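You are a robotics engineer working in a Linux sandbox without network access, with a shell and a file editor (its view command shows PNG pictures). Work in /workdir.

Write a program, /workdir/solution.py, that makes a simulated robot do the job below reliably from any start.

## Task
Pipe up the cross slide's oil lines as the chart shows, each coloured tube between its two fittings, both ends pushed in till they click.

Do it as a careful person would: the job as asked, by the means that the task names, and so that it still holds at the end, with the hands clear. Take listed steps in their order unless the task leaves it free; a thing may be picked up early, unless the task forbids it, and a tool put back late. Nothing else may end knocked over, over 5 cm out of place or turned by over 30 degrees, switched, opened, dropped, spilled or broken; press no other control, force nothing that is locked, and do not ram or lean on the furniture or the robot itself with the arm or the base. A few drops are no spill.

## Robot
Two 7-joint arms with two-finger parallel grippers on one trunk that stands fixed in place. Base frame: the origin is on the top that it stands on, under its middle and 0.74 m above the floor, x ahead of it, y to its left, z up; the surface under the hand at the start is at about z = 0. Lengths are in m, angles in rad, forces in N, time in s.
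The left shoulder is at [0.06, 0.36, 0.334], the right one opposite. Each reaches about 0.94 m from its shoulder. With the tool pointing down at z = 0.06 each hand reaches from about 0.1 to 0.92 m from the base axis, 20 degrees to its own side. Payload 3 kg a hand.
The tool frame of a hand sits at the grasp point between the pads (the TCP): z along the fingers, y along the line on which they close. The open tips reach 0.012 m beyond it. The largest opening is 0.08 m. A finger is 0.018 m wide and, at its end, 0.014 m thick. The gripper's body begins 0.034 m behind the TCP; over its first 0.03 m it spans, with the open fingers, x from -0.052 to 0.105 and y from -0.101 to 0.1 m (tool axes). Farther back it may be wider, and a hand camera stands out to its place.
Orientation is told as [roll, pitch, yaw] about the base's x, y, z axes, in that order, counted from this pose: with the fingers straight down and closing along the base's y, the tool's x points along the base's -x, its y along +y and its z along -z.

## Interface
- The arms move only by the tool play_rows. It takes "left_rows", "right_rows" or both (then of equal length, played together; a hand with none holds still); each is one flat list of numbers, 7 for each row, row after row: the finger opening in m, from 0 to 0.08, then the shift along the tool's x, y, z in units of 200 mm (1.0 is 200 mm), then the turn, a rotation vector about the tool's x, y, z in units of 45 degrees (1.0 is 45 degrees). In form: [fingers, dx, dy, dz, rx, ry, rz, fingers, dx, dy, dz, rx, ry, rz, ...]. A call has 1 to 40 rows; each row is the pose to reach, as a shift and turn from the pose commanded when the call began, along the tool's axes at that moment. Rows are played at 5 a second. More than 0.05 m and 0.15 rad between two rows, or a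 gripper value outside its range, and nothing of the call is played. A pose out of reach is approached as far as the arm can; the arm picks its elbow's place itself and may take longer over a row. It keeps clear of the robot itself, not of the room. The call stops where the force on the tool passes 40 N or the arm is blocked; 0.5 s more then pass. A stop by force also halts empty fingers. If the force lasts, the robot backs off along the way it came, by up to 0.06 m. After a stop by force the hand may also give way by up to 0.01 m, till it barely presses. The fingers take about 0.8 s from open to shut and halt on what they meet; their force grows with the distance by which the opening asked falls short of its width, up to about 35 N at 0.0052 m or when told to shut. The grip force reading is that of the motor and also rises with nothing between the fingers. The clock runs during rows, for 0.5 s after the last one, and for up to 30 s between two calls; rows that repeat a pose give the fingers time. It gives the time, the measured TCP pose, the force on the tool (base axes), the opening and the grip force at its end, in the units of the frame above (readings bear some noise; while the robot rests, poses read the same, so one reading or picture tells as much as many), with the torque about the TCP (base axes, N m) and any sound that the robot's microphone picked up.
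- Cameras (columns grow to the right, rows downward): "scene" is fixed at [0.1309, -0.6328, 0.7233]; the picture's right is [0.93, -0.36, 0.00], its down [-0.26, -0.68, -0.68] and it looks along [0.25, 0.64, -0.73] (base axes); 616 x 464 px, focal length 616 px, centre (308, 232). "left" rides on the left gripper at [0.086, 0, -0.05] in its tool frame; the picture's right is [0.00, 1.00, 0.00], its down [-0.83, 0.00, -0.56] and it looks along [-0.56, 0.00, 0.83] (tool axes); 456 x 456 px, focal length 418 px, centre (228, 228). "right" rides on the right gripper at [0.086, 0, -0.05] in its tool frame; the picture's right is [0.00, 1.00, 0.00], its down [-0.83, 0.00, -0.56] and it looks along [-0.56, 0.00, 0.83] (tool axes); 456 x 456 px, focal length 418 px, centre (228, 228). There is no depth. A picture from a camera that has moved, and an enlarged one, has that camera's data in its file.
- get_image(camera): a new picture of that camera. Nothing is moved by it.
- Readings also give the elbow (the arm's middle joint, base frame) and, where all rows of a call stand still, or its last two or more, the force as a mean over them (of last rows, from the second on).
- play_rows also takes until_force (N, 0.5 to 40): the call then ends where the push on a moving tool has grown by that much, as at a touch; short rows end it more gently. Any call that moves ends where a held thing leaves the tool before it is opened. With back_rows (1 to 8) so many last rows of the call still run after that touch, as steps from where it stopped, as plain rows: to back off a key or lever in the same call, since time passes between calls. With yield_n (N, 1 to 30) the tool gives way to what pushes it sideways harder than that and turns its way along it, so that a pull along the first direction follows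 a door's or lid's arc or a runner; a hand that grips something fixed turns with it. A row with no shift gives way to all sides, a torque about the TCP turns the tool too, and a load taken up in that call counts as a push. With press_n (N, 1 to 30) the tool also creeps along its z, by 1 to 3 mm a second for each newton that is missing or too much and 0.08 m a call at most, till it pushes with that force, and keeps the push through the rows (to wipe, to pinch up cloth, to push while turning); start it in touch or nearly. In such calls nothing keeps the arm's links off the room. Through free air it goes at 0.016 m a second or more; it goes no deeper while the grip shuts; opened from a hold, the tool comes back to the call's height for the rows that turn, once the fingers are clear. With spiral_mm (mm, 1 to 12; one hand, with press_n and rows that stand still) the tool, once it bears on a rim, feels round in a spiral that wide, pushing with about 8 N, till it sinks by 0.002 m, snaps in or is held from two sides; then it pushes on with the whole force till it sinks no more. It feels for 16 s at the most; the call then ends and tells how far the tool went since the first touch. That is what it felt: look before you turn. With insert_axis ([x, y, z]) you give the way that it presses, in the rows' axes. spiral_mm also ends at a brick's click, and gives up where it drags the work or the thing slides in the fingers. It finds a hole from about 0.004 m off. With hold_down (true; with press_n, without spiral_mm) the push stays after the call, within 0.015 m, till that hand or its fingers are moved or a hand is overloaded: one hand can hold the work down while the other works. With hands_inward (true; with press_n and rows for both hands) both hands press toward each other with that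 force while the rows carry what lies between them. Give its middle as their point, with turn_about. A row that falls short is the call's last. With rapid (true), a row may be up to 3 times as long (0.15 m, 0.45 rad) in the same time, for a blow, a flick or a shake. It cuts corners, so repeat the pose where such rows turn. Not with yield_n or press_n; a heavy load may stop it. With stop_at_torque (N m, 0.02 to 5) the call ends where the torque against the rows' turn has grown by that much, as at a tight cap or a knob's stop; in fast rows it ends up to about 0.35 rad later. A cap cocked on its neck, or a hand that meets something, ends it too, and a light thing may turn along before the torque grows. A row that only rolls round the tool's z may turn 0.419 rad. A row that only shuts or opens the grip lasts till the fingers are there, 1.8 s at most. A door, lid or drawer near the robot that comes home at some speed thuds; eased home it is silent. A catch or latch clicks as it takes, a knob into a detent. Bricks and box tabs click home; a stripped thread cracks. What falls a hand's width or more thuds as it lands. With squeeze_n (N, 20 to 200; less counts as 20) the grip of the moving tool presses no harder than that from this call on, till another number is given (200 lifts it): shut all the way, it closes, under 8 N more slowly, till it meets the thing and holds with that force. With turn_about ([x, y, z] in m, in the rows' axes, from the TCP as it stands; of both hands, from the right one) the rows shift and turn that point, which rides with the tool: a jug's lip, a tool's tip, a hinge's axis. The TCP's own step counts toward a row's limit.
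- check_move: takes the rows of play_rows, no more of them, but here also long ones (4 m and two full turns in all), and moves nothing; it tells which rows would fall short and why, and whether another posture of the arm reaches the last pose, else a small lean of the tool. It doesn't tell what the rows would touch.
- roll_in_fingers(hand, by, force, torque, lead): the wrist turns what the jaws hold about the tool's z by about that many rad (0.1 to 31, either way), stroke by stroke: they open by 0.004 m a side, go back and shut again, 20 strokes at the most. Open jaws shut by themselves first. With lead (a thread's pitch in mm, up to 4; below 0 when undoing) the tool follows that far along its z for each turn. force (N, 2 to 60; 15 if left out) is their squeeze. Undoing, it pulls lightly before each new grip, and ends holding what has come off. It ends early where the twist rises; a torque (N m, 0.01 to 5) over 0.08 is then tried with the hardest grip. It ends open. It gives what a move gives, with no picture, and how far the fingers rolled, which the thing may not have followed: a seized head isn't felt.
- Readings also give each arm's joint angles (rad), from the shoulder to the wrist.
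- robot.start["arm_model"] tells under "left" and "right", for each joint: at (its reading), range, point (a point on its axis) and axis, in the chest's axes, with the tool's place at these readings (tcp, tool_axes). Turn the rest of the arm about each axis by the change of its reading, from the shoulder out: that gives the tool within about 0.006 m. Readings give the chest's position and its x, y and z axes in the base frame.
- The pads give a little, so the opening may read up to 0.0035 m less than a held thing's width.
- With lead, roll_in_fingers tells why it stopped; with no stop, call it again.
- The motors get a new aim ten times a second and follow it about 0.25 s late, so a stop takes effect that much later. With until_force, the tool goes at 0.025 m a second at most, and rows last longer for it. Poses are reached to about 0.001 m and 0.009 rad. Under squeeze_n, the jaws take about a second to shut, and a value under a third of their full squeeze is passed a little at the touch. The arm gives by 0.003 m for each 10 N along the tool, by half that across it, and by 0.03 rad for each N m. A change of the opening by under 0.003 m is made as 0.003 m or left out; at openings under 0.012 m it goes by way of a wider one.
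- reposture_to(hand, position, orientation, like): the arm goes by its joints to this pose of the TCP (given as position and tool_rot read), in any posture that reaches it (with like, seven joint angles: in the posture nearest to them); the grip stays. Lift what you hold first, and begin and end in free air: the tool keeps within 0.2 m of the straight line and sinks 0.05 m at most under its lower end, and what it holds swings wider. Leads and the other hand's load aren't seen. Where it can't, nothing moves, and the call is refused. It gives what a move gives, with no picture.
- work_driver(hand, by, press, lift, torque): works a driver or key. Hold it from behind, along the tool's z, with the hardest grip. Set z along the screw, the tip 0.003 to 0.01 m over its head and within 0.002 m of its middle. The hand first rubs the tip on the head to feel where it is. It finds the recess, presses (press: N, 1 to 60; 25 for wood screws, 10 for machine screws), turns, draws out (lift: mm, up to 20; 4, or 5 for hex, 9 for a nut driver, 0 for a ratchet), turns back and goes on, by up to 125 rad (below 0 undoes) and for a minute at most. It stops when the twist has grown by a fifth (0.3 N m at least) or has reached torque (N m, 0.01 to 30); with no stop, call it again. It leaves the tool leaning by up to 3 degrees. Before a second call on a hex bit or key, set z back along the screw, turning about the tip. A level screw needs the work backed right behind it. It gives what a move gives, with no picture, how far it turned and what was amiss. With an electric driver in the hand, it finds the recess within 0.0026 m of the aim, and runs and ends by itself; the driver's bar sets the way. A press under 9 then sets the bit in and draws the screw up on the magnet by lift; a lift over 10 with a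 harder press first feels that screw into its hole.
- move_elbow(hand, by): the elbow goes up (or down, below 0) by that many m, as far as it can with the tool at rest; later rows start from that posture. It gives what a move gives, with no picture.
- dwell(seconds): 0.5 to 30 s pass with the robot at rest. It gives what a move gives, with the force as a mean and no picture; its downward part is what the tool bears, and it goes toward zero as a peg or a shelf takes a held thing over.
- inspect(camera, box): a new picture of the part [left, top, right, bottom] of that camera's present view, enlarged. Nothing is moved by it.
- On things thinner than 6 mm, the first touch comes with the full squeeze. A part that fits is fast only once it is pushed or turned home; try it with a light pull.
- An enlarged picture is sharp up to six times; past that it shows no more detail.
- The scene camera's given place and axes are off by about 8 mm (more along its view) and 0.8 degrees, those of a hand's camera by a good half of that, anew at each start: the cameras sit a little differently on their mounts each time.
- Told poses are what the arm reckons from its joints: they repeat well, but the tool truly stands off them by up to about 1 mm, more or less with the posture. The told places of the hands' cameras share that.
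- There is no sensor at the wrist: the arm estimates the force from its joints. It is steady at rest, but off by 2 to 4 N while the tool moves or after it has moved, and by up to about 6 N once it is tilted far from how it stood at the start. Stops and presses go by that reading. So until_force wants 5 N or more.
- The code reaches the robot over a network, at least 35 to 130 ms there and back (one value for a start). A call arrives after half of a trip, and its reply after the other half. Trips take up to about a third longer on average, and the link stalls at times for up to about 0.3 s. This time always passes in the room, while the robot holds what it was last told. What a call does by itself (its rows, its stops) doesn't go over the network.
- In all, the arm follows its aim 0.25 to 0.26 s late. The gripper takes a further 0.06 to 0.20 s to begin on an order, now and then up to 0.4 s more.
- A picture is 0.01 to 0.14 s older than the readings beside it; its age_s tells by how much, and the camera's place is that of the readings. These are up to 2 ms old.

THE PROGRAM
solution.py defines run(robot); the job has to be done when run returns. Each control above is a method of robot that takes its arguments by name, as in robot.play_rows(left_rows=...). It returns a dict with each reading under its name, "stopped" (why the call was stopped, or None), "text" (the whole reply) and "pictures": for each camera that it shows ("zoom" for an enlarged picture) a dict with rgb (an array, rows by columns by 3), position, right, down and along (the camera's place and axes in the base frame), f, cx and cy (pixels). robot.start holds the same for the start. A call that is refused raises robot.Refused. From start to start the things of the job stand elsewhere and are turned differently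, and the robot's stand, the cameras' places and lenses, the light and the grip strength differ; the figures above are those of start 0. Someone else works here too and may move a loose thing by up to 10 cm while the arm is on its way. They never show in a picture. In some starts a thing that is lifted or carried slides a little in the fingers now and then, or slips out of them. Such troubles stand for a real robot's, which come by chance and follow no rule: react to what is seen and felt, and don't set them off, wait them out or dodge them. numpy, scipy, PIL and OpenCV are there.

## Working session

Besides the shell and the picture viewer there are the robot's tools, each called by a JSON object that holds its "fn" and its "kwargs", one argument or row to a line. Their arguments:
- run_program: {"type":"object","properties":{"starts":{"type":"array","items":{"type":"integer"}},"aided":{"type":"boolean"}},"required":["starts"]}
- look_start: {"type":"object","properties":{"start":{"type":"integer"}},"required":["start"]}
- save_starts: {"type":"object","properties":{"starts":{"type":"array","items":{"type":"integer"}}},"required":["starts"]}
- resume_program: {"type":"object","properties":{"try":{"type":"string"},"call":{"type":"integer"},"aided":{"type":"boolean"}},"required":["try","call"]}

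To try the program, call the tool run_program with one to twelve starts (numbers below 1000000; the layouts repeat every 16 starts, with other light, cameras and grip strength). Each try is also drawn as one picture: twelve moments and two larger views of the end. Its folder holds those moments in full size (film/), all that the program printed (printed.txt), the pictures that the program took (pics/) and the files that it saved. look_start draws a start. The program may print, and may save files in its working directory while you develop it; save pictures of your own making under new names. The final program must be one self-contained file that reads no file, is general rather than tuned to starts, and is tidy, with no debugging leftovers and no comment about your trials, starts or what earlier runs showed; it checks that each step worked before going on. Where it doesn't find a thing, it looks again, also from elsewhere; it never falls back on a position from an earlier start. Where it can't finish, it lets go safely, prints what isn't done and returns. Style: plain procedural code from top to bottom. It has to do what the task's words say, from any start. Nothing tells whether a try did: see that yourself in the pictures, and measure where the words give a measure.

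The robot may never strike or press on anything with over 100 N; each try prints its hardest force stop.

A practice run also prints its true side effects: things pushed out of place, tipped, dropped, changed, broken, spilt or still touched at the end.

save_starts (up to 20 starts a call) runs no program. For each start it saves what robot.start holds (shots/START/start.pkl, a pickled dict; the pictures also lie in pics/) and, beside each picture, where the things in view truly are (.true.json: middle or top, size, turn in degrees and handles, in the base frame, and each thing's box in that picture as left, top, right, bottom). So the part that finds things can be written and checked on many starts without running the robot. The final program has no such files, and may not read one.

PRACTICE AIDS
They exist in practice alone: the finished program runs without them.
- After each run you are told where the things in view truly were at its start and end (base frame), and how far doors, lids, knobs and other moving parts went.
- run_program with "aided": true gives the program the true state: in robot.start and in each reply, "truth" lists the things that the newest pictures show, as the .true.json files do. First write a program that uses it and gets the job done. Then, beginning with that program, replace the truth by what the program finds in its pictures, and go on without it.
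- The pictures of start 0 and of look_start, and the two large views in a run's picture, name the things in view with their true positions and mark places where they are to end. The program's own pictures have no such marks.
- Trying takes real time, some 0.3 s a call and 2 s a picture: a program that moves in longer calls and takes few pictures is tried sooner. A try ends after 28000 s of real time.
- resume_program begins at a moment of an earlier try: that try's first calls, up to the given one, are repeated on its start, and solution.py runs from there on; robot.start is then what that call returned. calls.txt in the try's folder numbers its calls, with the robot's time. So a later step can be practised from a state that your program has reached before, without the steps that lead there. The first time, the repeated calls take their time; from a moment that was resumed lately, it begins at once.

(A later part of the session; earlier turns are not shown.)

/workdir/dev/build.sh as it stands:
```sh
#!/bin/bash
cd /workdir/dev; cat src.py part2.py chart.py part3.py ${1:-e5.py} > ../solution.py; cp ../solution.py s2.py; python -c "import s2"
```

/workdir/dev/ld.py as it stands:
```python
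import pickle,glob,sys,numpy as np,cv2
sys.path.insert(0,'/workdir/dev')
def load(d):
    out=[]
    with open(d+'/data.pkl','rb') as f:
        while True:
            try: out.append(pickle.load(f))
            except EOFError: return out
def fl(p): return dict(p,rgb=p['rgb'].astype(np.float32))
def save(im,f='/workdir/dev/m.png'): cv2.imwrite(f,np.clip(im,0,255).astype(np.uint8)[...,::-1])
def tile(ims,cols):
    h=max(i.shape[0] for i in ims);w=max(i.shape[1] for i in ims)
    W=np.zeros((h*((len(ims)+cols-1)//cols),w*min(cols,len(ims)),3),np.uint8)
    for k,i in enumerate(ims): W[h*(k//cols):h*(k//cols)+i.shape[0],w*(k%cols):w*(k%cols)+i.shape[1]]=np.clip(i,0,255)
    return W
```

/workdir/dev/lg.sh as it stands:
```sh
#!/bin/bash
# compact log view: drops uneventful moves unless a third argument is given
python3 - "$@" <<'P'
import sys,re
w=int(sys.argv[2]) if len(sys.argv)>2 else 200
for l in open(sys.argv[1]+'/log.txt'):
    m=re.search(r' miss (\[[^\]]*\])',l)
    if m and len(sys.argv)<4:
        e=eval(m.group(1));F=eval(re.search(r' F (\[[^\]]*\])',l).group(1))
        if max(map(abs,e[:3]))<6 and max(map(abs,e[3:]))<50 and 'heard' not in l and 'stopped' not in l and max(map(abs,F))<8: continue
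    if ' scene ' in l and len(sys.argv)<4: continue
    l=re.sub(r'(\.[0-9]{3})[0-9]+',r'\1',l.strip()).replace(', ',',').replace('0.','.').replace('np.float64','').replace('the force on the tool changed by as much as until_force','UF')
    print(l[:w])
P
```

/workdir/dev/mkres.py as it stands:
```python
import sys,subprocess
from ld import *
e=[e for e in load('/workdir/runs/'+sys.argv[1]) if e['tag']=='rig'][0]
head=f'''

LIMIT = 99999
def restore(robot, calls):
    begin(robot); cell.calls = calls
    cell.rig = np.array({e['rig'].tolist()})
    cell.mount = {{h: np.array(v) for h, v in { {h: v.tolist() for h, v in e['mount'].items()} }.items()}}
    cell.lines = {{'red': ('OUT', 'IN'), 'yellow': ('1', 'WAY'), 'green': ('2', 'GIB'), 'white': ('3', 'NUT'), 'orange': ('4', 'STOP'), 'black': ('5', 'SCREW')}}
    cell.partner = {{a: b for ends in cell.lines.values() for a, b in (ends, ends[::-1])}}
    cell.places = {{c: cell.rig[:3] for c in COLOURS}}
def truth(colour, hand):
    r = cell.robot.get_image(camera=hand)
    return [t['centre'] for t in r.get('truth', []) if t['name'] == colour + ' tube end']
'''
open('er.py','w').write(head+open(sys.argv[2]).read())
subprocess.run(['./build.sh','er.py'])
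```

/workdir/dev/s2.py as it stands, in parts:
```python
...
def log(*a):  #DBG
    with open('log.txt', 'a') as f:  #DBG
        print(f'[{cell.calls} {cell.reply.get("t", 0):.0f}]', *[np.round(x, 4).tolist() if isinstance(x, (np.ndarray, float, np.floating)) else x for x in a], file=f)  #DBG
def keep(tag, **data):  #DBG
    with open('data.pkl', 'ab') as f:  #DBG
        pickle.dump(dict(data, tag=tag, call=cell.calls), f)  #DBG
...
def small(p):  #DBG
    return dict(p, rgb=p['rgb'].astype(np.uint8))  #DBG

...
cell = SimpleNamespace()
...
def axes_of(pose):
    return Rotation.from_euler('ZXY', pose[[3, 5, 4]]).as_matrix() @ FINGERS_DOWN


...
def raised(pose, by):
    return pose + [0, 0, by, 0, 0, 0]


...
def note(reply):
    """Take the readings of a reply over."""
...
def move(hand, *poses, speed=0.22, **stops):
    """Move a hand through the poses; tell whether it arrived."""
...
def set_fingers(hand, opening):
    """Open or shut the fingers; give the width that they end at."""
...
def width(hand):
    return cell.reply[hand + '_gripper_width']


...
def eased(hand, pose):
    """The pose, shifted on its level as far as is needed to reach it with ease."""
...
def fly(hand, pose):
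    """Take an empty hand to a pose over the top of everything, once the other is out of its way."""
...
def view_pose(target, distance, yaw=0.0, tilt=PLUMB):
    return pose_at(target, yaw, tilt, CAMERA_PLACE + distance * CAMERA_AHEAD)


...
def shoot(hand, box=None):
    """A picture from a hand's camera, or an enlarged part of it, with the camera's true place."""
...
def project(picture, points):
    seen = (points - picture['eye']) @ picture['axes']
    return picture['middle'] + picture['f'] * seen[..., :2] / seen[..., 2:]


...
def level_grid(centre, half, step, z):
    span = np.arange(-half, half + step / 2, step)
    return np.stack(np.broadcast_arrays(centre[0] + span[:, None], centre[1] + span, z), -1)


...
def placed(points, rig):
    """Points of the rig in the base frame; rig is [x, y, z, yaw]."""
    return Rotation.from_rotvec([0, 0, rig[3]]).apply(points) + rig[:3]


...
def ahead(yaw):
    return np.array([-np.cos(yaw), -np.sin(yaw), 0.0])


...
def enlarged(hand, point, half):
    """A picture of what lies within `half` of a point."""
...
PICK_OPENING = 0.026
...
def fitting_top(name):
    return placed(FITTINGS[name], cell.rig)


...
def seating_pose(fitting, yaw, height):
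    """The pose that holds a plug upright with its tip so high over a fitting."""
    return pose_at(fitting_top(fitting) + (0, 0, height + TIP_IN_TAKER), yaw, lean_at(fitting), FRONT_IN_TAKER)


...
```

{"fn": "resume_program", "kwargs": {
  "try": "021_start13",
  "call": 327,
  "aided": true
}}

```text
start 13: the program ran to its end; ended at 737 s after 23 calls; force stops 0; side effects: none; picture: runs/022_start13/film.png
truly, at the start (base frame, m): red oil tube middle [0.458, -0.256, 0.004]; red tube end middle [0.35, -0.232, 0.006], turned -91.0 degrees; red tube end middle [0.355, -0.285, 0.006], turned -87.0 degrees; yellow oil tube middle [0.298, 0.284, 0.003]; yellow tube end middle [0.189, 0.288, 0.006], turned -79.0 degrees; yellow tube end middle [0.199, 0.239, 0.006], turned -79.0 degrees; green oil tube middle [0.407, -0.32, 0.003]; green tube end middle [0.304, -0.356, 0.006], turned -58.0 degrees; green tube end middle [0.331, -0.398, 0.006], turned -58.0 degrees; white oil tube middle [0.456, 0.497, 0.003]; white tube end middle [0.348, 0.491, 0.006], turned -74.0 degrees; white tube end middle [0.362, 0.443, 0.006], turned -74.0 degrees; orange oil tube middle [0.307, 0.372, 0.003]; orange tube end middle [0.207, 0.415, 0.006], turned -100.0 degrees; orange tube end middle [0.198, 0.366, 0.006], turned -100.0 degrees; black oil tube middle [0.24, -0.146, 0.003]
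truly, at the end (base frame, m): red oil tube middle [0.325, 0.101, 0.083]; red tube end middle [0.377, 0.185, 0.05], turned 179.0 degrees; red tube end middle [0.269, 0.15, 0.044], turned -143.0 degrees; yellow oil tube middle [0.337, 0.041, 0.097]; yellow tube end middle [0.444, 0.037, 0.058], turned -3.0 degrees; yellow tube end middle [0.269, 0.11, 0.044], turned 27.0 degrees; green oil tube middle [0.405, -0.313, 0.003]; green tube end middle [0.308, -0.352, 0.006], turned -48.0 degrees; green tube end middle [0.33, -0.398, 0.006], turned -56.0 degrees; white oil tube middle [0.456, 0.497, 0.003]; orange oil tube middle [0.362, -0.082, 0.06]; orange tube end middle [0.269, -0.011, 0.047], turned -125.0 degrees; orange tube end middle [0.351, -0.226, 0.009], turned -17.0 degrees; black oil tube middle [0.363, 0.003, 0.081]; black tube end middle [0.269, -0.05, 0.044], turned -121.0 degrees; black tube end middle [0.444, -0.047, 0.058], turned 3.0 degrees
before [[0.269, -0.01, 0.053], [0.383, -0.252, 0.006]] [-0.4  0.2  9.6] [-0.6, -0.9, 2.4] 0.0112 []
["right joints allow a turn about the tool's z of: [2.793, -4.538]", 'the right tool went since the first touch: [0.0003, 0.0001, -0.0071]', 'heard: snap', 'stopped in row 5 (right hand): it sank and bears again, or is held from two sides; the commanded pose is now the measured one']
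pressed [[0.269, -0.01, 0.044], [0.383, -0.252, 0.006]] [0.1 0.3 0. ] [-1.0, -1.5, 2.3] 0.0112 ['heard: snap']
opened [[0.269, -0.01, 0.044], [0.383, -0.252, 0.007]] [0.1 0.4 0.1] [-0.6, -1.0, 2.4] 0.0262 []
up [[0.269, -0.01, 0.044], [0.383, -0.252, 0.007]] [0.1 0.8 5.9] [-0.8, -1.4, 0.1] 0.0262 []
up [[0.269, -0.01, 0.044], [0.383, -0.252, 0.007]] [-0.2  0.6 11.9] [0.0, -2.2, 0.4] 0.0262 []
up [[0.269, -0.01, 0.044], [0.383, -0.252, 0.006]] [-0.2  0.6 18.2] [0.0, -1.1, -0.2] 0.0262 []
up [[0.269, -0.01, 0.044], [0.383, -0.252, 0.007]] [-0.3  0.6 23.6] [-1.0, -1.1, -2.0] 0.0262 []
clear [[0.269, -0.011, 0.047], [0.351, -0.226, 0.009]] [ -0.9   0.3 134. ] [-1.0, -0.6, 0.6] 0.0262 []
```

```bash
cd /workdir/dev; ls ../runs/022_start13/film ../runs/022_start13/pics | head -50; python - <<'E'
from ld import *
import glob
fs=sorted(glob.glob('/workdir/runs/022_start13/pics/*right.png'))
ims=[cv2.imread(f)[::-1,::-1,::-1] for f in fs][-7:]
ims=[cv2.resize(i,(380,380)) for i in ims]
save(tile(ims,4))
E
```

```text
../runs/022_start13/film:
00_0s.png
01_28s.png
02_52s.png
03_103s.png
04_138s.png
05_176s.png
06_220s.png
07_288s.png
08_364s.png
09_482s.png
10_609s.png
11_737s.png

../runs/022_start13/pics:
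374_zoom.json
374_zoom.png
375_right.json
375_right.png
377_zoom.json
377_zoom.png
378_right.json
378_right.png
380_zoom.json
380_zoom.png
381_right.json
381_right.png
383_zoom.json
383_zoom.png
384_right.json
384_right.png
386_zoom.json
386_zoom.png
387_right.json
387_right.png
389_zoom.json
389_zoom.png
390_right.json
390_right.png
392_zoom.json
392_zoom.png
393_right.json
393_right.png
395_zoom.json
395_zoom.png
396_right.json
396_right.png
```

View /workdir/dev/m.png

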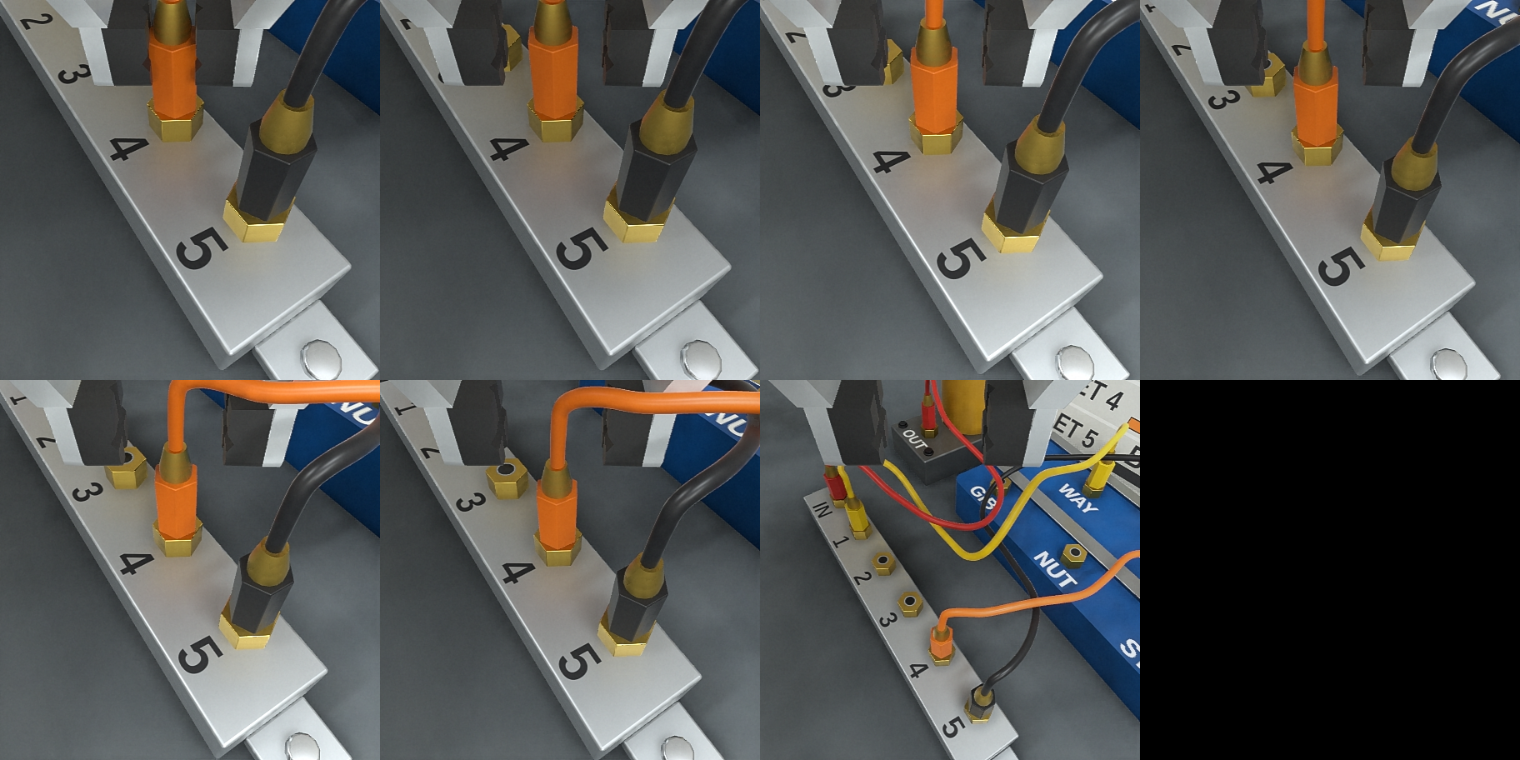

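View /workdir/runs/022_start13/film/11_737s.png

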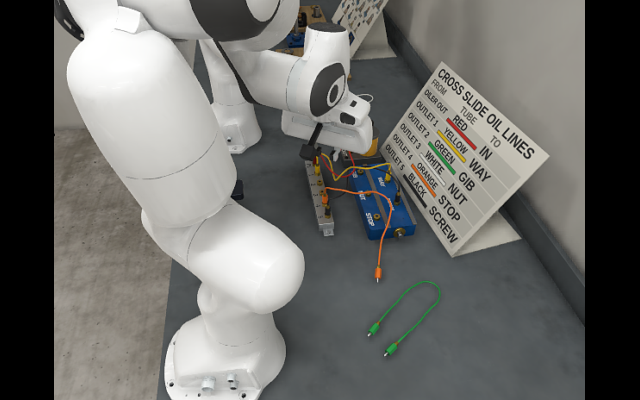

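```bash
cd /workdir/dev; cat > r1.py <<'E'
def run(robot):
    restore(robot, 327)
    hand, colour, fitting, yaw = 'right', 'orange', '4', 1.0
    cell.opening[hand] = 0.0
    def say(tag):
        print(tag, truth(colour, hand), np.round((cell.pose[hand] - seating_pose(fitting, yaw, -0.01))[:3] * 1000, 1), cell.reply[hand + '_ft_force'], width(hand), [l for l in cell.reply['text'].split('\n') if 'heard' in l])
    down = axes_of(cell.pose[hand]).T @ (0, 0, -1)
    note(cell.robot.play_rows(**{hand + '_rows': [0.0] * 35}, press_n=22, spiral_mm=4, insert_axis=down.tolist()))
    set_fingers(hand, PICK_OPENING)
    move(hand, raised(cell.pose[hand], 0.025), speed=0.1)
    say('up')
    for k in range(6):
        move(hand, raised(cell.pose[hand], 0.018), speed=0.1)
        robot.get_image(camera='scene')
        say('up')
E
python mkres.py 021_start13 r1.py
```

```text
(no output)
```

{"fn": "resume_program", "kwargs": {
  "try": "021_start13",
  "call": 327,
  "aided": true
}}

```text
start 13: the program ran to its end; ended at 739 s after 22 calls; force stops 0; side effects: none; picture: runs/023_start13/film.png
truly, at the start (base frame, m): red oil tube middle [0.458, -0.256, 0.004]; red tube end middle [0.35, -0.232, 0.006], turned -91.0 degrees; red tube end middle [0.355, -0.285, 0.006], turned -87.0 degrees; yellow oil tube middle [0.298, 0.284, 0.003]; yellow tube end middle [0.189, 0.288, 0.006], turned -79.0 degrees; yellow tube end middle [0.199, 0.239, 0.006], turned -79.0 degrees; green oil tube middle [0.407, -0.32, 0.003]; green tube end middle [0.304, -0.356, 0.006], turned -58.0 degrees; green tube end middle [0.331, -0.398, 0.006], turned -58.0 degrees; white oil tube middle [0.456, 0.497, 0.003]; white tube end middle [0.348, 0.491, 0.006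], turned -74.0 degrees; white tube end middle [0.362, 0.443, 0.006], turned -74.0 degrees; orange oil tube middle [0.307, 0.372, 0.003]; orange tube end middle [0.207, 0.415, 0.006], turned -100.0 degrees; orange tube end middle [0.198, 0.366, 0.006], turned -100.0 degrees; black oil tube middle [0.24, -0.146, 0.003]
truly, at the end (base frame, m): red oil tube middle [0.325, 0.101, 0.083]; red tube end middle [0.377, 0.185, 0.05], turned 179.0 degrees; red tube end middle [0.269, 0.15, 0.044], turned -143.0 degrees; yellow oil tube middle [0.337, 0.041, 0.097]; yellow tube end middle [0.444, 0.037, 0.058], turned -3.0 degrees; yellow tube end middle [0.269, 0.11, 0.044], turned 27.0 degrees; green oil tube middle [0.405, -0.313, 0.003]; green tube end middle [0.308, -0.352, 0.006], turned -48.0 degrees; green tube end middle [0.33, -0.398, 0.006], turned -56.0 degrees; white oil tube middle [0.456, 0.497, 0.003]; white tube end middle [0.348, 0.491, 0.006], turned -74.0 degrees; white tube end middle [0.362, 0.443, 0.006], turned -74.0 degrees; orange oil tube middle [0.36, -0.08, 0.063]; orange tube end middle [0.269, -0.011, 0.045], turned -123.0 degrees; orange tube end middle [0.351, -0.224, 0.008], turned -15.0 degrees; black oil tube middle [0.363, 0.003, 0.081]
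up [[0.269, -0.01, 0.044], [0.383, -0.252, 0.007]] [-0.3  0.6 24.2] [-1.0, 0.1, -0.6] 0.0262 []
up [[0.269, -0.011, 0.045], [0.379, -0.253, 0.008]] [ 0.3  0.5 43. ] [0.1, -1.6, -0.5] 0.0262 []
up [[0.269, -0.011, 0.045], [0.357, -0.224, 0.01]] [-0.2  0.4 60.8] [-1.1, -1.6, -0.9] 0.0262 []
up [[0.269, -0.011, 0.045], [0.351, -0.224, 0.008]] [-0.5  0.3 79.2] [1.1, -0.7, 0.6] 0.0262 []
up [[0.269, -0.011, 0.045], [0.351, -0.224, 0.008]] [-0.5  0.  97.2] [0.3, -0.7, 0.4] 0.0262 []
up [[0.269, -0.011, 0.045], [0.351, -0.224, 0.008]] [ -0.5   0.2 114.9] [-0.9, -0.9, 0.4] 0.0262 []
up [[0.269, -0.011, 0.045], [0.351, -0.224, 0.008]] [ -0.3   0.3 132.6] [-0.3, -0.5, 2.2] 0.0262 []
```

```bash
cd /workdir/dev; python - <<'E'
from ld import *
import glob
fs=sorted(glob.glob('/workdir/runs/023_start13/pics/*right.png'))[-7:][:4]
ims=[cv2.resize(cv2.imread(f)[::-1,::-1,::-1],(380,380)) for f in fs]
fs=sorted(glob.glob('/workdir/runs/023_start13/pics/*scene.png'))[-6:][:4]
ims+=[cv2.resize(cv2.imread(f)[120:330,190:400,::-1],(380,380),interpolation=cv2.INTER_CUBIC) for f in fs]
save(tile(ims,4))
E
```

```text
(no output)
```

View /workdir/dev/m.png

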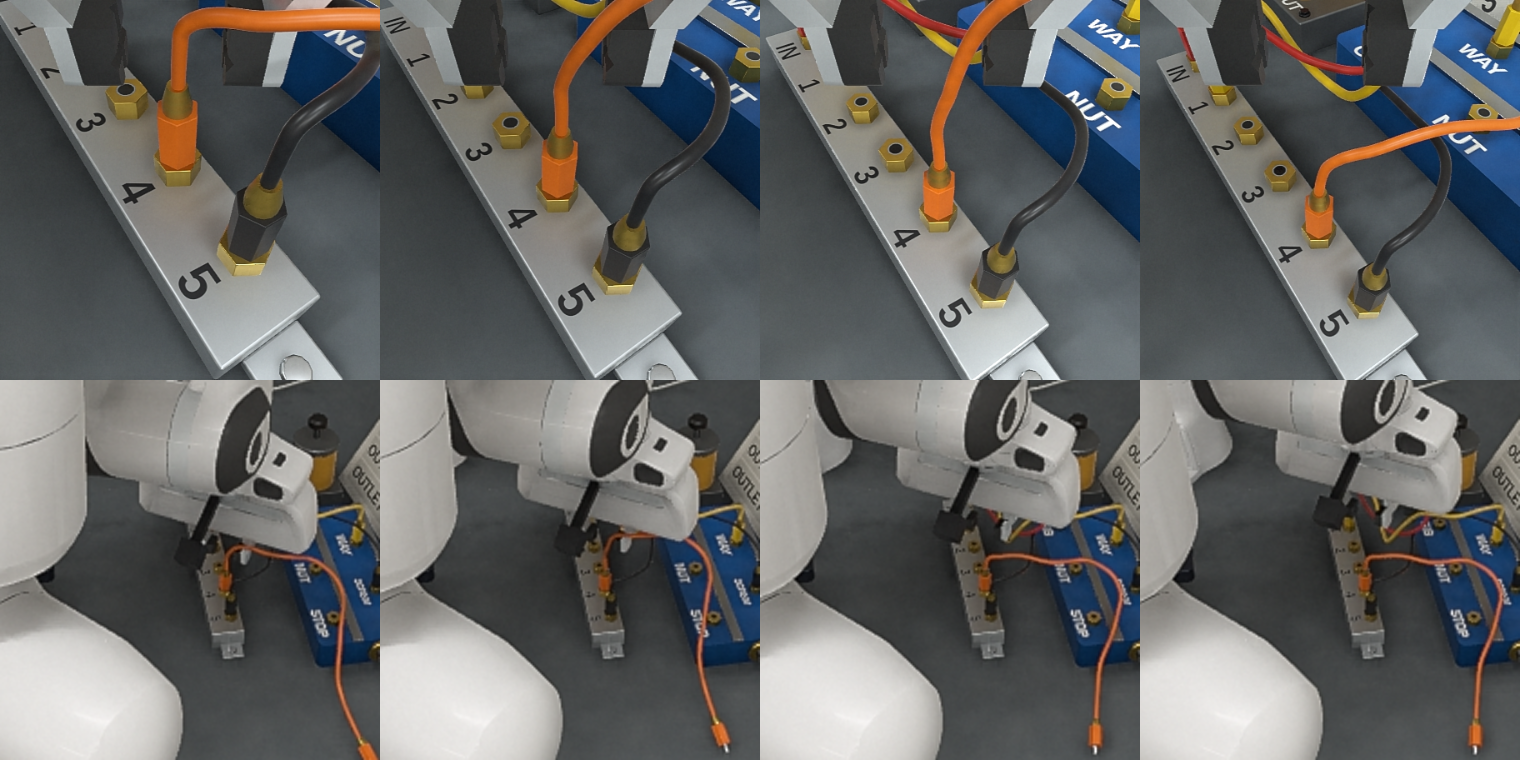

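```bash
cd /workdir/dev; cat > r1.py <<'E'
def run(robot):
    restore(robot, 327)
    hand, colour, fitting, yaw = 'right', 'orange', '4', 1.0
    cell.opening[hand] = 0.0
    def say(tag):
        print(tag, truth(colour, hand), np.round((cell.pose[hand] - seating_pose(fitting, yaw, -0.01))[2] * 1000, 1), end=' ')
    down = axes_of(cell.pose[hand]).T @ (0, 0, -1)
    note(cell.robot.play_rows(**{hand + '_rows': [0.0] * 35}, press_n=22, spiral_mm=4, insert_axis=down.tolist()))
    set_fingers(hand, PICK_OPENING)
    move(hand, raised(cell.pose[hand], 0.020), speed=0.1)
    set_fingers(hand, 0.07)
    say('up')
    move(hand, raised(cell.pose[hand], 0.06), speed=0.05)
    say('up')
    move(hand, raised(cell.pose[hand], 0.06), speed=0.15)
    say('up')
    # pictures for the depth check
    pics = []
    for yaw, tilt, d in ((-0.6, -0.1, 0.33), (0.0, 0.1, 0.33), (0.6, -0.1, 0.33), (0.9, -0.35, 0.3), (-0.9, -0.35, 0.3)):
        fly(hand, eased(hand, view_pose(placed((0.07, 0, 0.05), cell.rig), d, yaw, tilt)))
        pics.append(small(shoot(hand)))
        pics.append(small(enlarged(hand, fitting_top('4'), 0.03)))
    keep('check', pics=pics, rig=cell.rig)
E
python mkres.py 021_start13 r1.py
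```

```text
(no output)
```

{"fn": "resume_program", "kwargs": {
  "try": "021_start13",
  "call": 327,
  "aided": true
}}

```text
start 13: the program ran to its end; ended at 753 s after 24 calls; force stops 0; side effects: none; picture: runs/024_start13/film.png
truly, at the start (base frame, m): red oil tube middle [0.458, -0.256, 0.004]; red tube end middle [0.35, -0.232, 0.006], turned -91.0 degrees; red tube end middle [0.355, -0.285, 0.006], turned -87.0 degrees; yellow oil tube middle [0.298, 0.284, 0.003]; yellow tube end middle [0.189, 0.288, 0.006], turned -79.0 degrees; yellow tube end middle [0.199, 0.239, 0.006], turned -79.0 degrees; green oil tube middle [0.407, -0.32, 0.003]; green tube end middle [0.304, -0.356, 0.006], turned -58.0 degrees; green tube end middle [0.331, -0.398, 0.006], turned -58.0 degrees; white oil tube middle [0.456, 0.497, 0.003]; white tube end middle [0.348, 0.491, 0.006], turned -74.0 degrees; white tube end middle [0.362, 0.443, 0.006], turned -74.0 degrees; orange oil tube middle [0.307, 0.372, 0.003]; orange tube end middle [0.207, 0.415, 0.006], turned -100.0 degrees; orange tube end middle [0.198, 0.366, 0.006], turned -100.0 degrees; black oil tube middle [0.24, -0.146, 0.003]
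truly, at the end (base frame, m): red oil tube middle [0.325, 0.101, 0.083]; red tube end middle [0.377, 0.185, 0.05], turned 179.0 degrees; red tube end middle [0.269, 0.15, 0.044], turned -143.0 degrees; yellow oil tube middle [0.337, 0.041, 0.097]; yellow tube end middle [0.444, 0.037, 0.058], turned -3.0 degrees; yellow tube end middle [0.269, 0.11, 0.044], turned 27.0 degrees; green oil tube middle [0.405, -0.313, 0.003]; green tube end middle [0.308, -0.352, 0.006], turned -48.0 degrees; green tube end middle [0.33, -0.398, 0.006], turned -56.0 degrees; white oil tube middle [0.456, 0.497, 0.003]; white tube end middle [0.348, 0.491, 0.006], turned -74.0 degrees; white tube end middle [0.362, 0.443, 0.006], turned -74.0 degrees; orange oil tube middle [0.368, -0.097, 0.053]; orange tube end middle [0.27, -0.011, 0.044], turned -123.0 degrees; orange tube end middle [0.382, -0.252, 0.007], turned -3.0 degrees; black oil tube middle [0.363, 0.002, 0.075]
up [[0.27, -0.011, 0.044], [0.383, -0.252, 0.006]] 19.8 up [[0.27, -0.011, 0.044], [0.382, -0.252, 0.007]] 80.2 up [[0.27, -0.011, 0.044], [0.382, -0.252, 0.007]] 139.9
```

```bash
cd /workdir/dev; python - <<'E'
from ld import *
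e=[e for e in load('/workdir/runs/024_start13') if e['tag']=='check'][-1]
P=e['pics']
print([p['rgb'].shape for p in P[:2]])
ims=[cv2.resize(p['rgb'][::-1,::-1],(320,320),interpolation=cv2.INTER_AREA) for p in P[::2]+P[1::2]]
save(tile(ims,5))
E
./lg.sh ../runs/024_start13 150 all | tail -5
```

```text
[(456, 456, 3), (456, 456, 3)]
[333 740] right to [.238,.118,.261,-.6,-.1] miss [-1,1,0,3,-6,-2] q [.6,-.01,.64,2.27,-.12,.92,1.92] F [.5,.6,2.3] w .069
[336 743] right to [.261,.049,.281,.0,.1] miss [1,-1,0,-1,7,9] q [.61,-.21,.46,2.41,.23,.98,.93] F [.1,-.3,1.7] w .069
[339 745] right to [.238,-.019,.261,.6,-.1] miss [0,1,0,-2,4,-10] q [.74,-.47,.39,2.74,.17,.77,.38] F [-1.2,-1.0,2.3] w .069
[342 747] right to [.263,-.040,.207,.9,-.35] miss [0,0,1,0,-3,3] q [.83,-.4,.25,2.98,.2,.2,-.01] F [.1,-.4,.8] w .069
[345 753] right to [.299,.113,.207,-.9,-.35] miss [0,-1,-1,-2,-1,-2] q [-.69,-.8,1.76,2.11,.53,1.08,1.68] F [-1.2,-3.3,.6] w .069
```

View /workdir/dev/m.png

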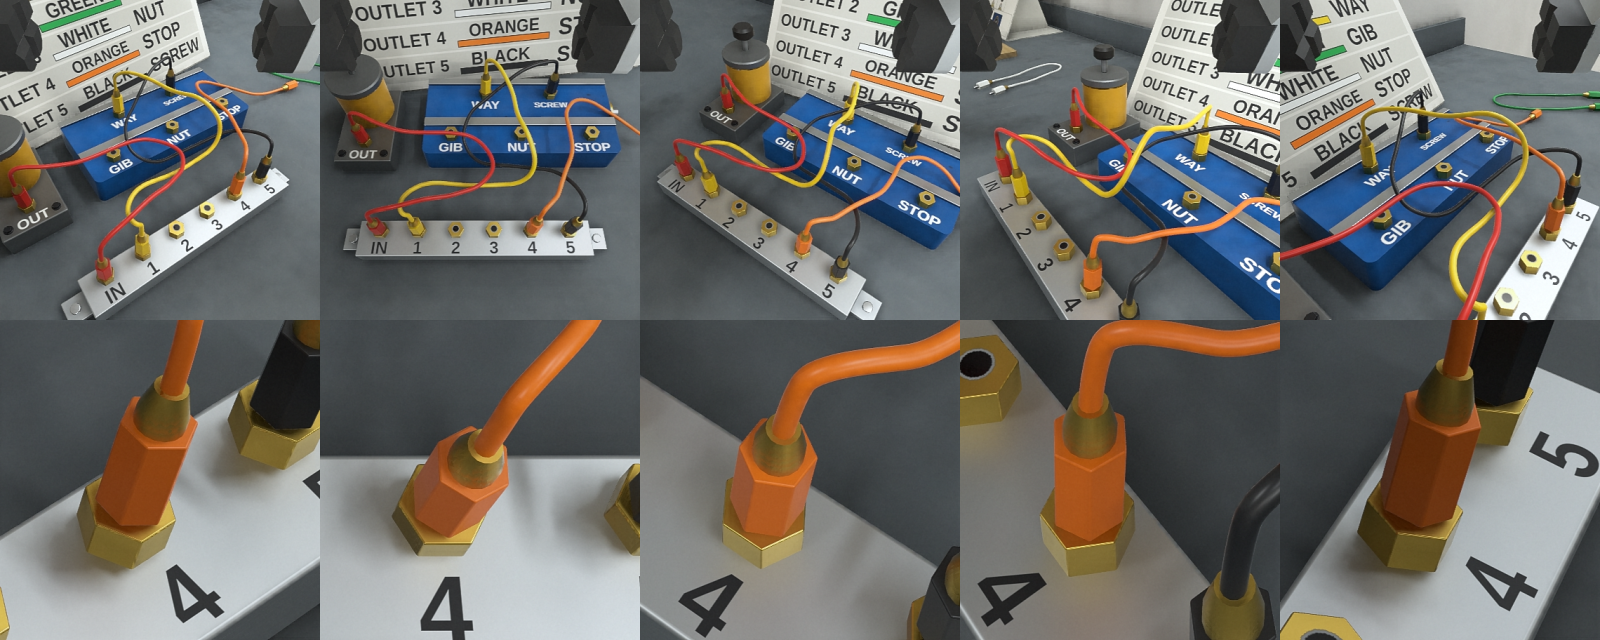

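```bash
cd /workdir/dev; grep -h CHECK ../runs/021_start3/log.txt | sed 's/0\././g; s/, /,/g' | cut -c1-260; ./lg.sh ../runs/021_start3 190 all | awk -F'[][ ]' '$2>=297 && $2<326' | sed -E "s/ q \[[^]]*\]//; s/'stops so far: 1,the hardest at 62 N'//"; python - <<'E'
from ld import *
L=[e for e in load('/workdir/runs/021_start3') if e['tag']=='check']
ims=[p['rgb'][::-1,::-1] for e in (L[1],L[-1]) for p in e['pics']]
save(tile(ims,3))
E
```

```text
[220 465] CHECK {'5': [1.0,.79,.66],'SCREW': [1.0,1.0,1.0],'OUT': [.97,.96,1.0],'IN': [.76,.65,1.0]}
[330 686] CHECK {'5': [1.0,.79,.59],'SCREW': [1.0,1.0,1.0],'OUT': [.0,.0,.0],'IN': [.32,.56,.11],'1': [1.0,1.0,1.0]}
[426 891] CHECK {'5': [1.0,.78,.64],'SCREW': [1.0,1.0,1.0],'IN': [.41,.71,.42],'1': [1.0,1.0,1.0],'WAY': [1.0,1.0,.74],'4': [1.0,.92,.99],'STOP': [1.0,1.0,1.0]}
[563 1167] CHECK {'5': [1.0,.76,.58],'SCREW': [1.0,1.0,1.0],'IN': [.48,.83,.33],'1': [1.0,1.0,1.0],'WAY': [.52,1.0,.7],'4': [1.0,.99,.97],'STOP': [.71,1.0,1.0],'2': [.81,.51,.94],'GIB': [1.0,.97,1.0],'3': [.68,.53,.82],'NUT': [.74,.94,1.0]}
[297 627] left to [.43,.343,.165,-2.303,.25] miss [1,0,-1,0,-1,-1] F [.6,.5,-1.2] w .025
[297 627] ===== yellow WAY
[298 632] left to [.464,.335,.360,.0,.598] miss [-1,-1,1,0,3,4] F [-.5,2.2,-1.8] w .079
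[299 632] see yellow plug_score [([.422,.336],-132,.53,.21)]
[300 635] left to [.322,.310,.360,.0,.598] miss [0,-1,-1,0,-6,0] F [1.6,1.9,.0] w .079
[301 635] see yellow plug_score [([.422,.336],-132,.46,.32)]
[302 638] left to [.322,.110,.360,.0,.598] miss [0,1,1,0,1,-4] F [-.6,2.9,.1] w .079
[303 638] see yellow plug_score []
[304 641] left to [.322,-.089,.360,.0,.598] miss [0,0,0,-1,1,4] F [.7,2.1,-.4] w .079
[305 641] see yellow plug_score []
[306 645] left to [.32,.110,.166,-1.0,.0] miss [0,0,-1,0,0,-5] F [-.1,1.0,.9] w .026
[307 647] left to [.32,.110,.096,-1.0,.0] miss [0,0,1,0,-3,2] F [1.8,.6,1.7] w .026
[308 650] left to [.32,.110,.056,-1.0,.0] miss [1,0,0,0,3,-2] F [1.0,1.3,1.6] w .026
[309 651] left fingers .0 .017 .5 [1.5,2.2,2.9]
[310 653] left to [.32,.110,.096,-1.0,.0] miss [-1,0,0,2,3,5] F [.1,1.4,-.7] w .012  ['heard: pop',]
[311 658] left to [.32,.110,.446,-1.0,.0] miss [0,0,0,-2,0,0] F [1.9,1.9,-.6] w .012  ['heard: pop,pop',]
[311 658] spot [.397,.348] -108 [.064,.135,.005,.07,.25,.0]
[312 661] left to [.434,.375,.336,-1.0,.0] miss [0,0,0,-2,0,1] F [.2,.6,1.9] w .012  []
[313 661] scene hang [[.435,.377,.317],[.415,.402,.019]] [.435,.375,.335,-1.002]
[314 666] left to [.32,.110,.156,-1.0,.0] miss [-1,-1,0,0,-3,-4] F [.8,1.2,.5] w .012  []
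[315 666] scene laid [[.319,.111,.138],[.391,.326,.006]] [.319,.109,.156,-1.0]
[316 667] left to [.32,.110,.166,-1.0,.0] miss [1,0,1,0,2,3] F [1.2,1.1,-1.4] w .012  []
[317 669] left to [.32,.110,.073,-1.0,.0] miss [0,0,0,0,-2,-3] F [1.7,1.7,.2] w .012  []
[319 671] left to [.32,.110,.062,-1.0,.0] miss [0,0,9,1,0,-3] F [.7,1.8,1.0] w .012 stopped in row 4 (left hand): the force on the tool changed by as much as
[320 674] PRESS 1 5.3 ['the left : [.000,-.000,-.007]','heard: snap',] [-.3,-1.5,5.2] .012
[321 676] left fingers .026 .026 .0 [1.0,1.9,1.2]
[322 677] left to [.319,.109,.086,-.997,-.002] miss [0,0,0,0,0,0] F [.6,.8,-1.4] w .026  []
[323 679] left to [.319,.109,.201,-.997,-.002] miss [0,0,0,0,0,0] F [1.5,1.0,-1.7] w .026  []
[324 679] scene seated [[.319,.11,.044],[.392,.325,.006]] [.319,.109,.201,-.997]
[325 681] left to [.289,.119,.261,-.6,-.1] miss [0,0,0,1,1,2] F [-.7,.5,.7] w .079  []
```

View /workdir/dev/m.png

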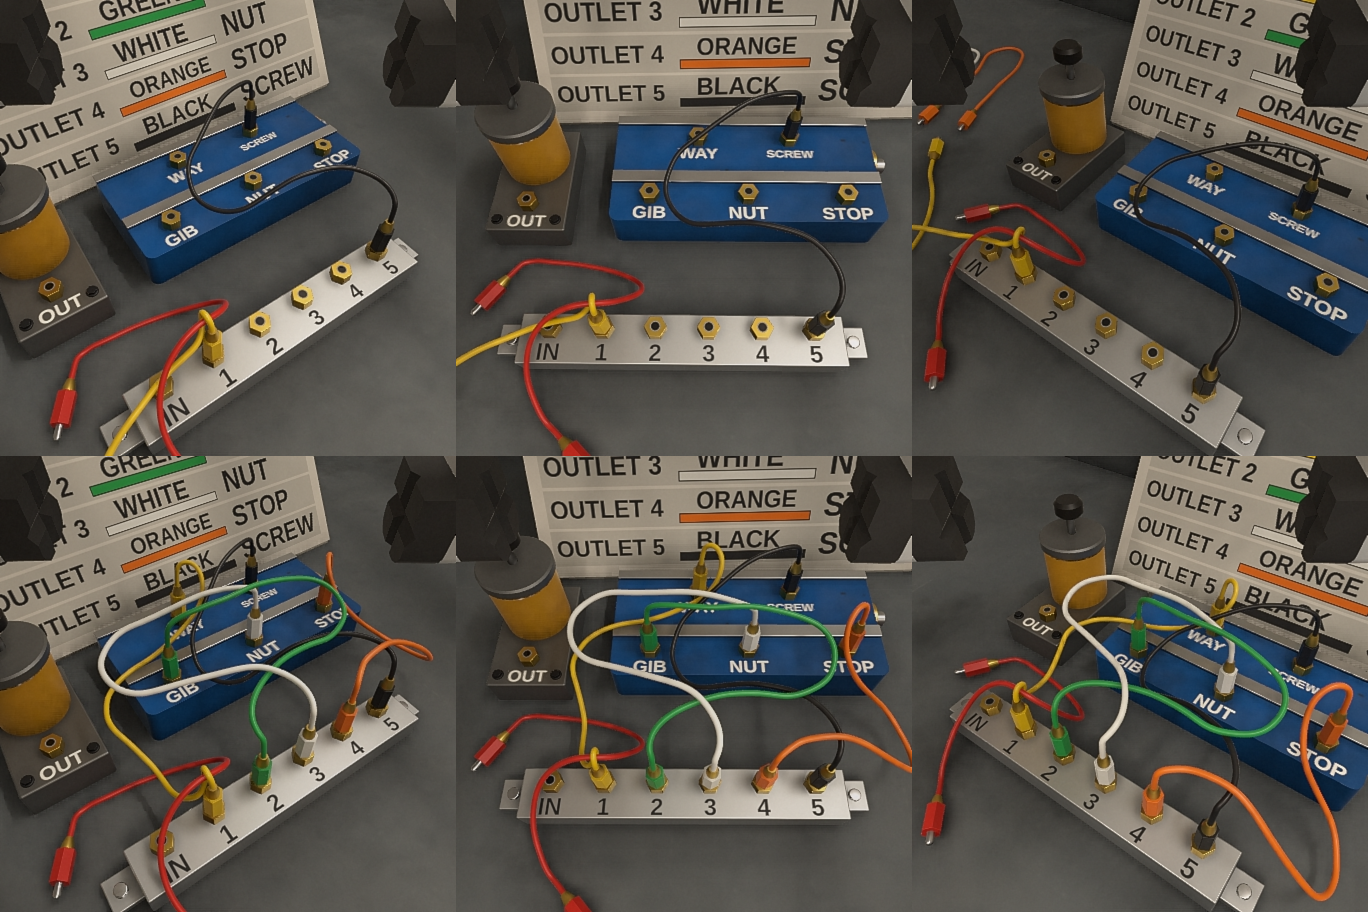

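```bash
cd /workdir/dev; cat > seat.py <<'E'
from s2 import *
import s2

def plug_edges(spin):
    """Short pieces of the edges of an upright plug, as pairs of ends, from the foot of its hexagon."""
    def ring(radius, height, sides, pieces):
        corners = np.array([radius * ahead(spin + 2 * np.pi * corner / sides) + (0, 0, height) for corner in range(sides + 1)])
        return np.concatenate([np.linspace(a, b, pieces + 1) for a, b in zip(corners, corners[1:])]).reshape(sides, pieces + 1, 3)
    foot, head = ring(0.0069, 0.0, 6, 3), ring(0.0069, 0.022, 6, 3)
    lines = [foot, head, ring(0.005, 0.022, 18, 1), ring(0.003, 0.030, 12, 1), np.linspace(foot[:, 0], head[:, 0], 6, axis=1)]
    return np.concatenate([np.stack([line[:, :-1], line[:, 1:]], 2).reshape(-1, 2, 3) for line in lines])

def edge_fit(picture, top, edges, leans, lifts, blur=0.0003):
    sight = picture['eye'] - top
    scale = picture['f'] / np.linalg.norm(sight)
    middles = edges.mean(1)
    facing = middles[:, :2] @ sight[:2] / np.linalg.norm(sight[:2]) / np.linalg.norm(middles[:, :2], axis=1)
    shown = (facing > -0.35) | ((np.abs(middles[:, 2] - 0.022) < 1e-4) & (np.linalg.norm(middles[:, :2], axis=1) > 0.0055) & (facing > -0.7))
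    edges, middles = edges[shown], middles[shown]
    along = np.diff(project(picture, top + edges), axis=1)[:, 0]
    along /= np.linalg.norm(along, axis=1, keepdims=True)
    if 'slopes' not in picture:
        soft = cv2.GaussianBlur(np.log(picture['rgb'] + 20), (0, 0), max(blur * scale, 0.5))
        picture['slopes'] = [np.gradient(soft, axis=axis) * scale * 0.001 for axis in (1, 0)]
    points = top + middles + leans[:, None, None] * (middles[:, 2:] + 0.005) + lifts[:, None, None] * (0, 0, 1)
    pixels = (project(picture, points.reshape(-1, len(middles), 3)) - 0.5).astype(np.float32)
    right, down = (cv2.remap(slope.astype(np.float32), pixels, None, cv2.INTER_LINEAR) for slope in picture['slopes'])
    across = np.linalg.norm(right * along[:, 1:] - down * along[:, :1], axis=2)
    askew = np.linalg.norm(right * along[:, :1] + down * along[:, 1:], axis=2)
    return ((across - askew) / (across + askew + 0.25)).mean(1).reshape(len(leans), len(lifts))

LIFTS = np.arange(-0.003, 0.0071, 0.0005)
LEANS = level_grid((0, 0), 0.12, 0.02, 0.0).reshape(-1, 3)
def seat_fit(pictures, top):
    fits = np.array([np.mean([edge_fit(p, top, plug_edges(spin), LEANS, LIFTS) for p in pictures], 0) for spin in np.radians(np.arange(0, 60, 10))])
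    i, j, k = np.unravel_index(fits.argmax(), fits.shape)
    return fits.max(), LIFTS[k], LEANS[j][:2], i, fits.max((0, 1))
E
cat > t14.py <<'E'
from ld import *
from seat import *
import time
e=[e for e in load('/workdir/runs/024_start13') if e['tag']=='check'][-1]
cell.rig=e['rig']
P=[fl(p) for p in e['pics']]
for sel in (P[1:6:2],P[0:6:2],P[1:2],P[3:4],P[5:6],P[7:8],P[9:10]):
    t=time.time();r=seat_fit(sel,fitting_top('4'));print(np.round(r[0],2),round(r[1]*1000,1),np.round(r[2],2),r[3],np.round(r[4][::2],2),round(time.time()-t,2))
r=seat_fit(P[1:6:2],fitting_top('4'))
ims=[]
for p in P[1::2]:
    E=plug_edges(np.radians(10*r[3]));Q=fitting_top('4')+E+np.r_[r[2],0]*(E[...,2:]+0.005)+[0,0,r[1]]
    im=p['rgb'].astype(np.uint8).copy()
    for a,b in project(p,Q): cv2.line(im,tuple((a*16-8).astype(int)),tuple((b*16-8).astype(int)),(0,255,255),1,cv2.LINE_AA,4)
    ims.append(im[::-1,::-1])
save(tile(ims[:3],3))
E
python t14.py
```

```text
0.39 -1.0 [ 0.06 -0.06] 0 [0.33 0.37 0.39 0.37 0.32 0.27 0.23 0.2  0.17 0.16 0.15] 0.78
0.28 -1.0 [ 0.06 -0.06] 0 [0.23 0.26 0.28 0.27 0.25 0.23 0.21 0.19 0.17 0.15 0.14] 0.7
0.44 0.0 [ 0.04 -0.02] 0 [0.42 0.42 0.42 0.44 0.38 0.36 0.37 0.37 0.36 0.33 0.3 ] 0.23
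0.44 2.5 [ 0.02 -0.04] 0 [0.39 0.37 0.4  0.39 0.41 0.42 0.43 0.37 0.37 0.32 0.31] 0.22
0.41 -1.0 [ 0.08 -0.06] 0 [0.37 0.38 0.41 0.37 0.38 0.39 0.37 0.35 0.34 0.34 0.3 ] 0.24
0.43 -1.0 [ 0.08 -0.06] 0 [0.4  0.41 0.43 0.4  0.38 0.36 0.28 0.25 0.2  0.15 0.12] 0.26
0.37 -3.0 [ 0.08 -0.12] 0 [0.37 0.35 0.36 0.33 0.3  0.28 0.27 0.22 0.15 0.13 0.13] 0.23
```

View /workdir/dev/m.png

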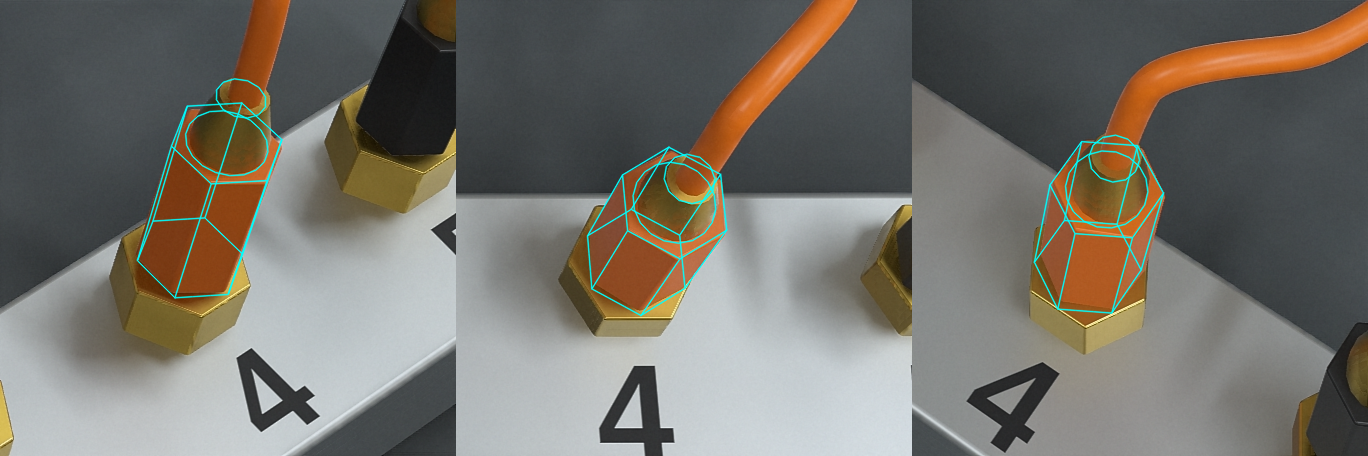

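```bash
cd /workdir/dev; cat > t15.py <<'E'
from ld import *
from seat import *
import seat
from scipy.optimize import minimize
e=[e for e in load('/workdir/runs/024_start13') if e['tag']=='check'][-1]
cell.rig=e['rig']
P=[fl(p) for p in e['pics']][1::2]
top=fitting_top('4')
def edges(spin,R,L,r0,r1,C):
    def ring(radius, height, sides, pieces):
        corners = np.array([radius * ahead(spin + 2 * np.pi * corner / sides) + (0, 0, height) for corner in range(sides + 1)])
        return np.concatenate([np.linspace(a, b, pieces + 1) for a, b in zip(corners, corners[1:])]).reshape(sides, pieces + 1, 3)
    foot, head = ring(R, 0.022-L, 6, 3), ring(R, 0.022, 6, 3)
    lines = [foot, head, ring(r0, 0.022, 18, 1), ring(r1, 0.022+C, 12, 1), np.linspace(foot[:, 0], head[:, 0], 6, axis=1)]
    return np.concatenate([np.stack([line[:, :-1], line[:, 1:]], 2).reshape(-1, 2, 3) for line in lines])
def f(x):
    E=edges(x[0]/10,*(x[1:6]/1000))
    return -np.mean([edge_fit(p,top+np.r_[x[9+2*i:11+2*i],0]/1000,E,np.array([[x[6]/30,x[7]/30,0]]),np.array([x[8]/1000]))[0,0] for i,p in enumerate(P)])+0.002*np.sum(x[9:]**2)
for L,h in ((22,-1),(20.5,-1.5)):
    r=minimize(f,np.r_[0,6.9,L,4.6,3,8,1.8,-1.8,h,np.zeros(10)],method='Powell',options=dict(direc=np.eye(19)*0.2,xtol=0.02,ftol=1e-3),bounds=[(-2,2),(6,7.5),(19,23),(4,5.5),(2.5,3.5),(6,10),(0,3),(-3,0),(-3,1)]+[(-1,1)]*10)
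    print(np.round(r.x,2),r.fun)
E
python t15.py
```

```text
[-0.47  6.83 21.36  4.74  2.51  9.11  1.65 -1.57 -1.14  0.15  0.04  0.24
 -0.24  0.71 -0.32  0.66 -0.23  0.27  0.45] -0.48463401407478374
[-5.500e-01  6.810e+00  2.086e+01  4.470e+00  3.220e+00  8.930e+00
  1.730e+00 -1.910e+00 -1.550e+00  1.000e-01  6.000e-02  4.000e-02
 -2.000e-02  5.300e-01 -1.500e-01  4.700e-01 -8.000e-02  1.400e-01
  4.300e-01] -0.4749206931003782
```

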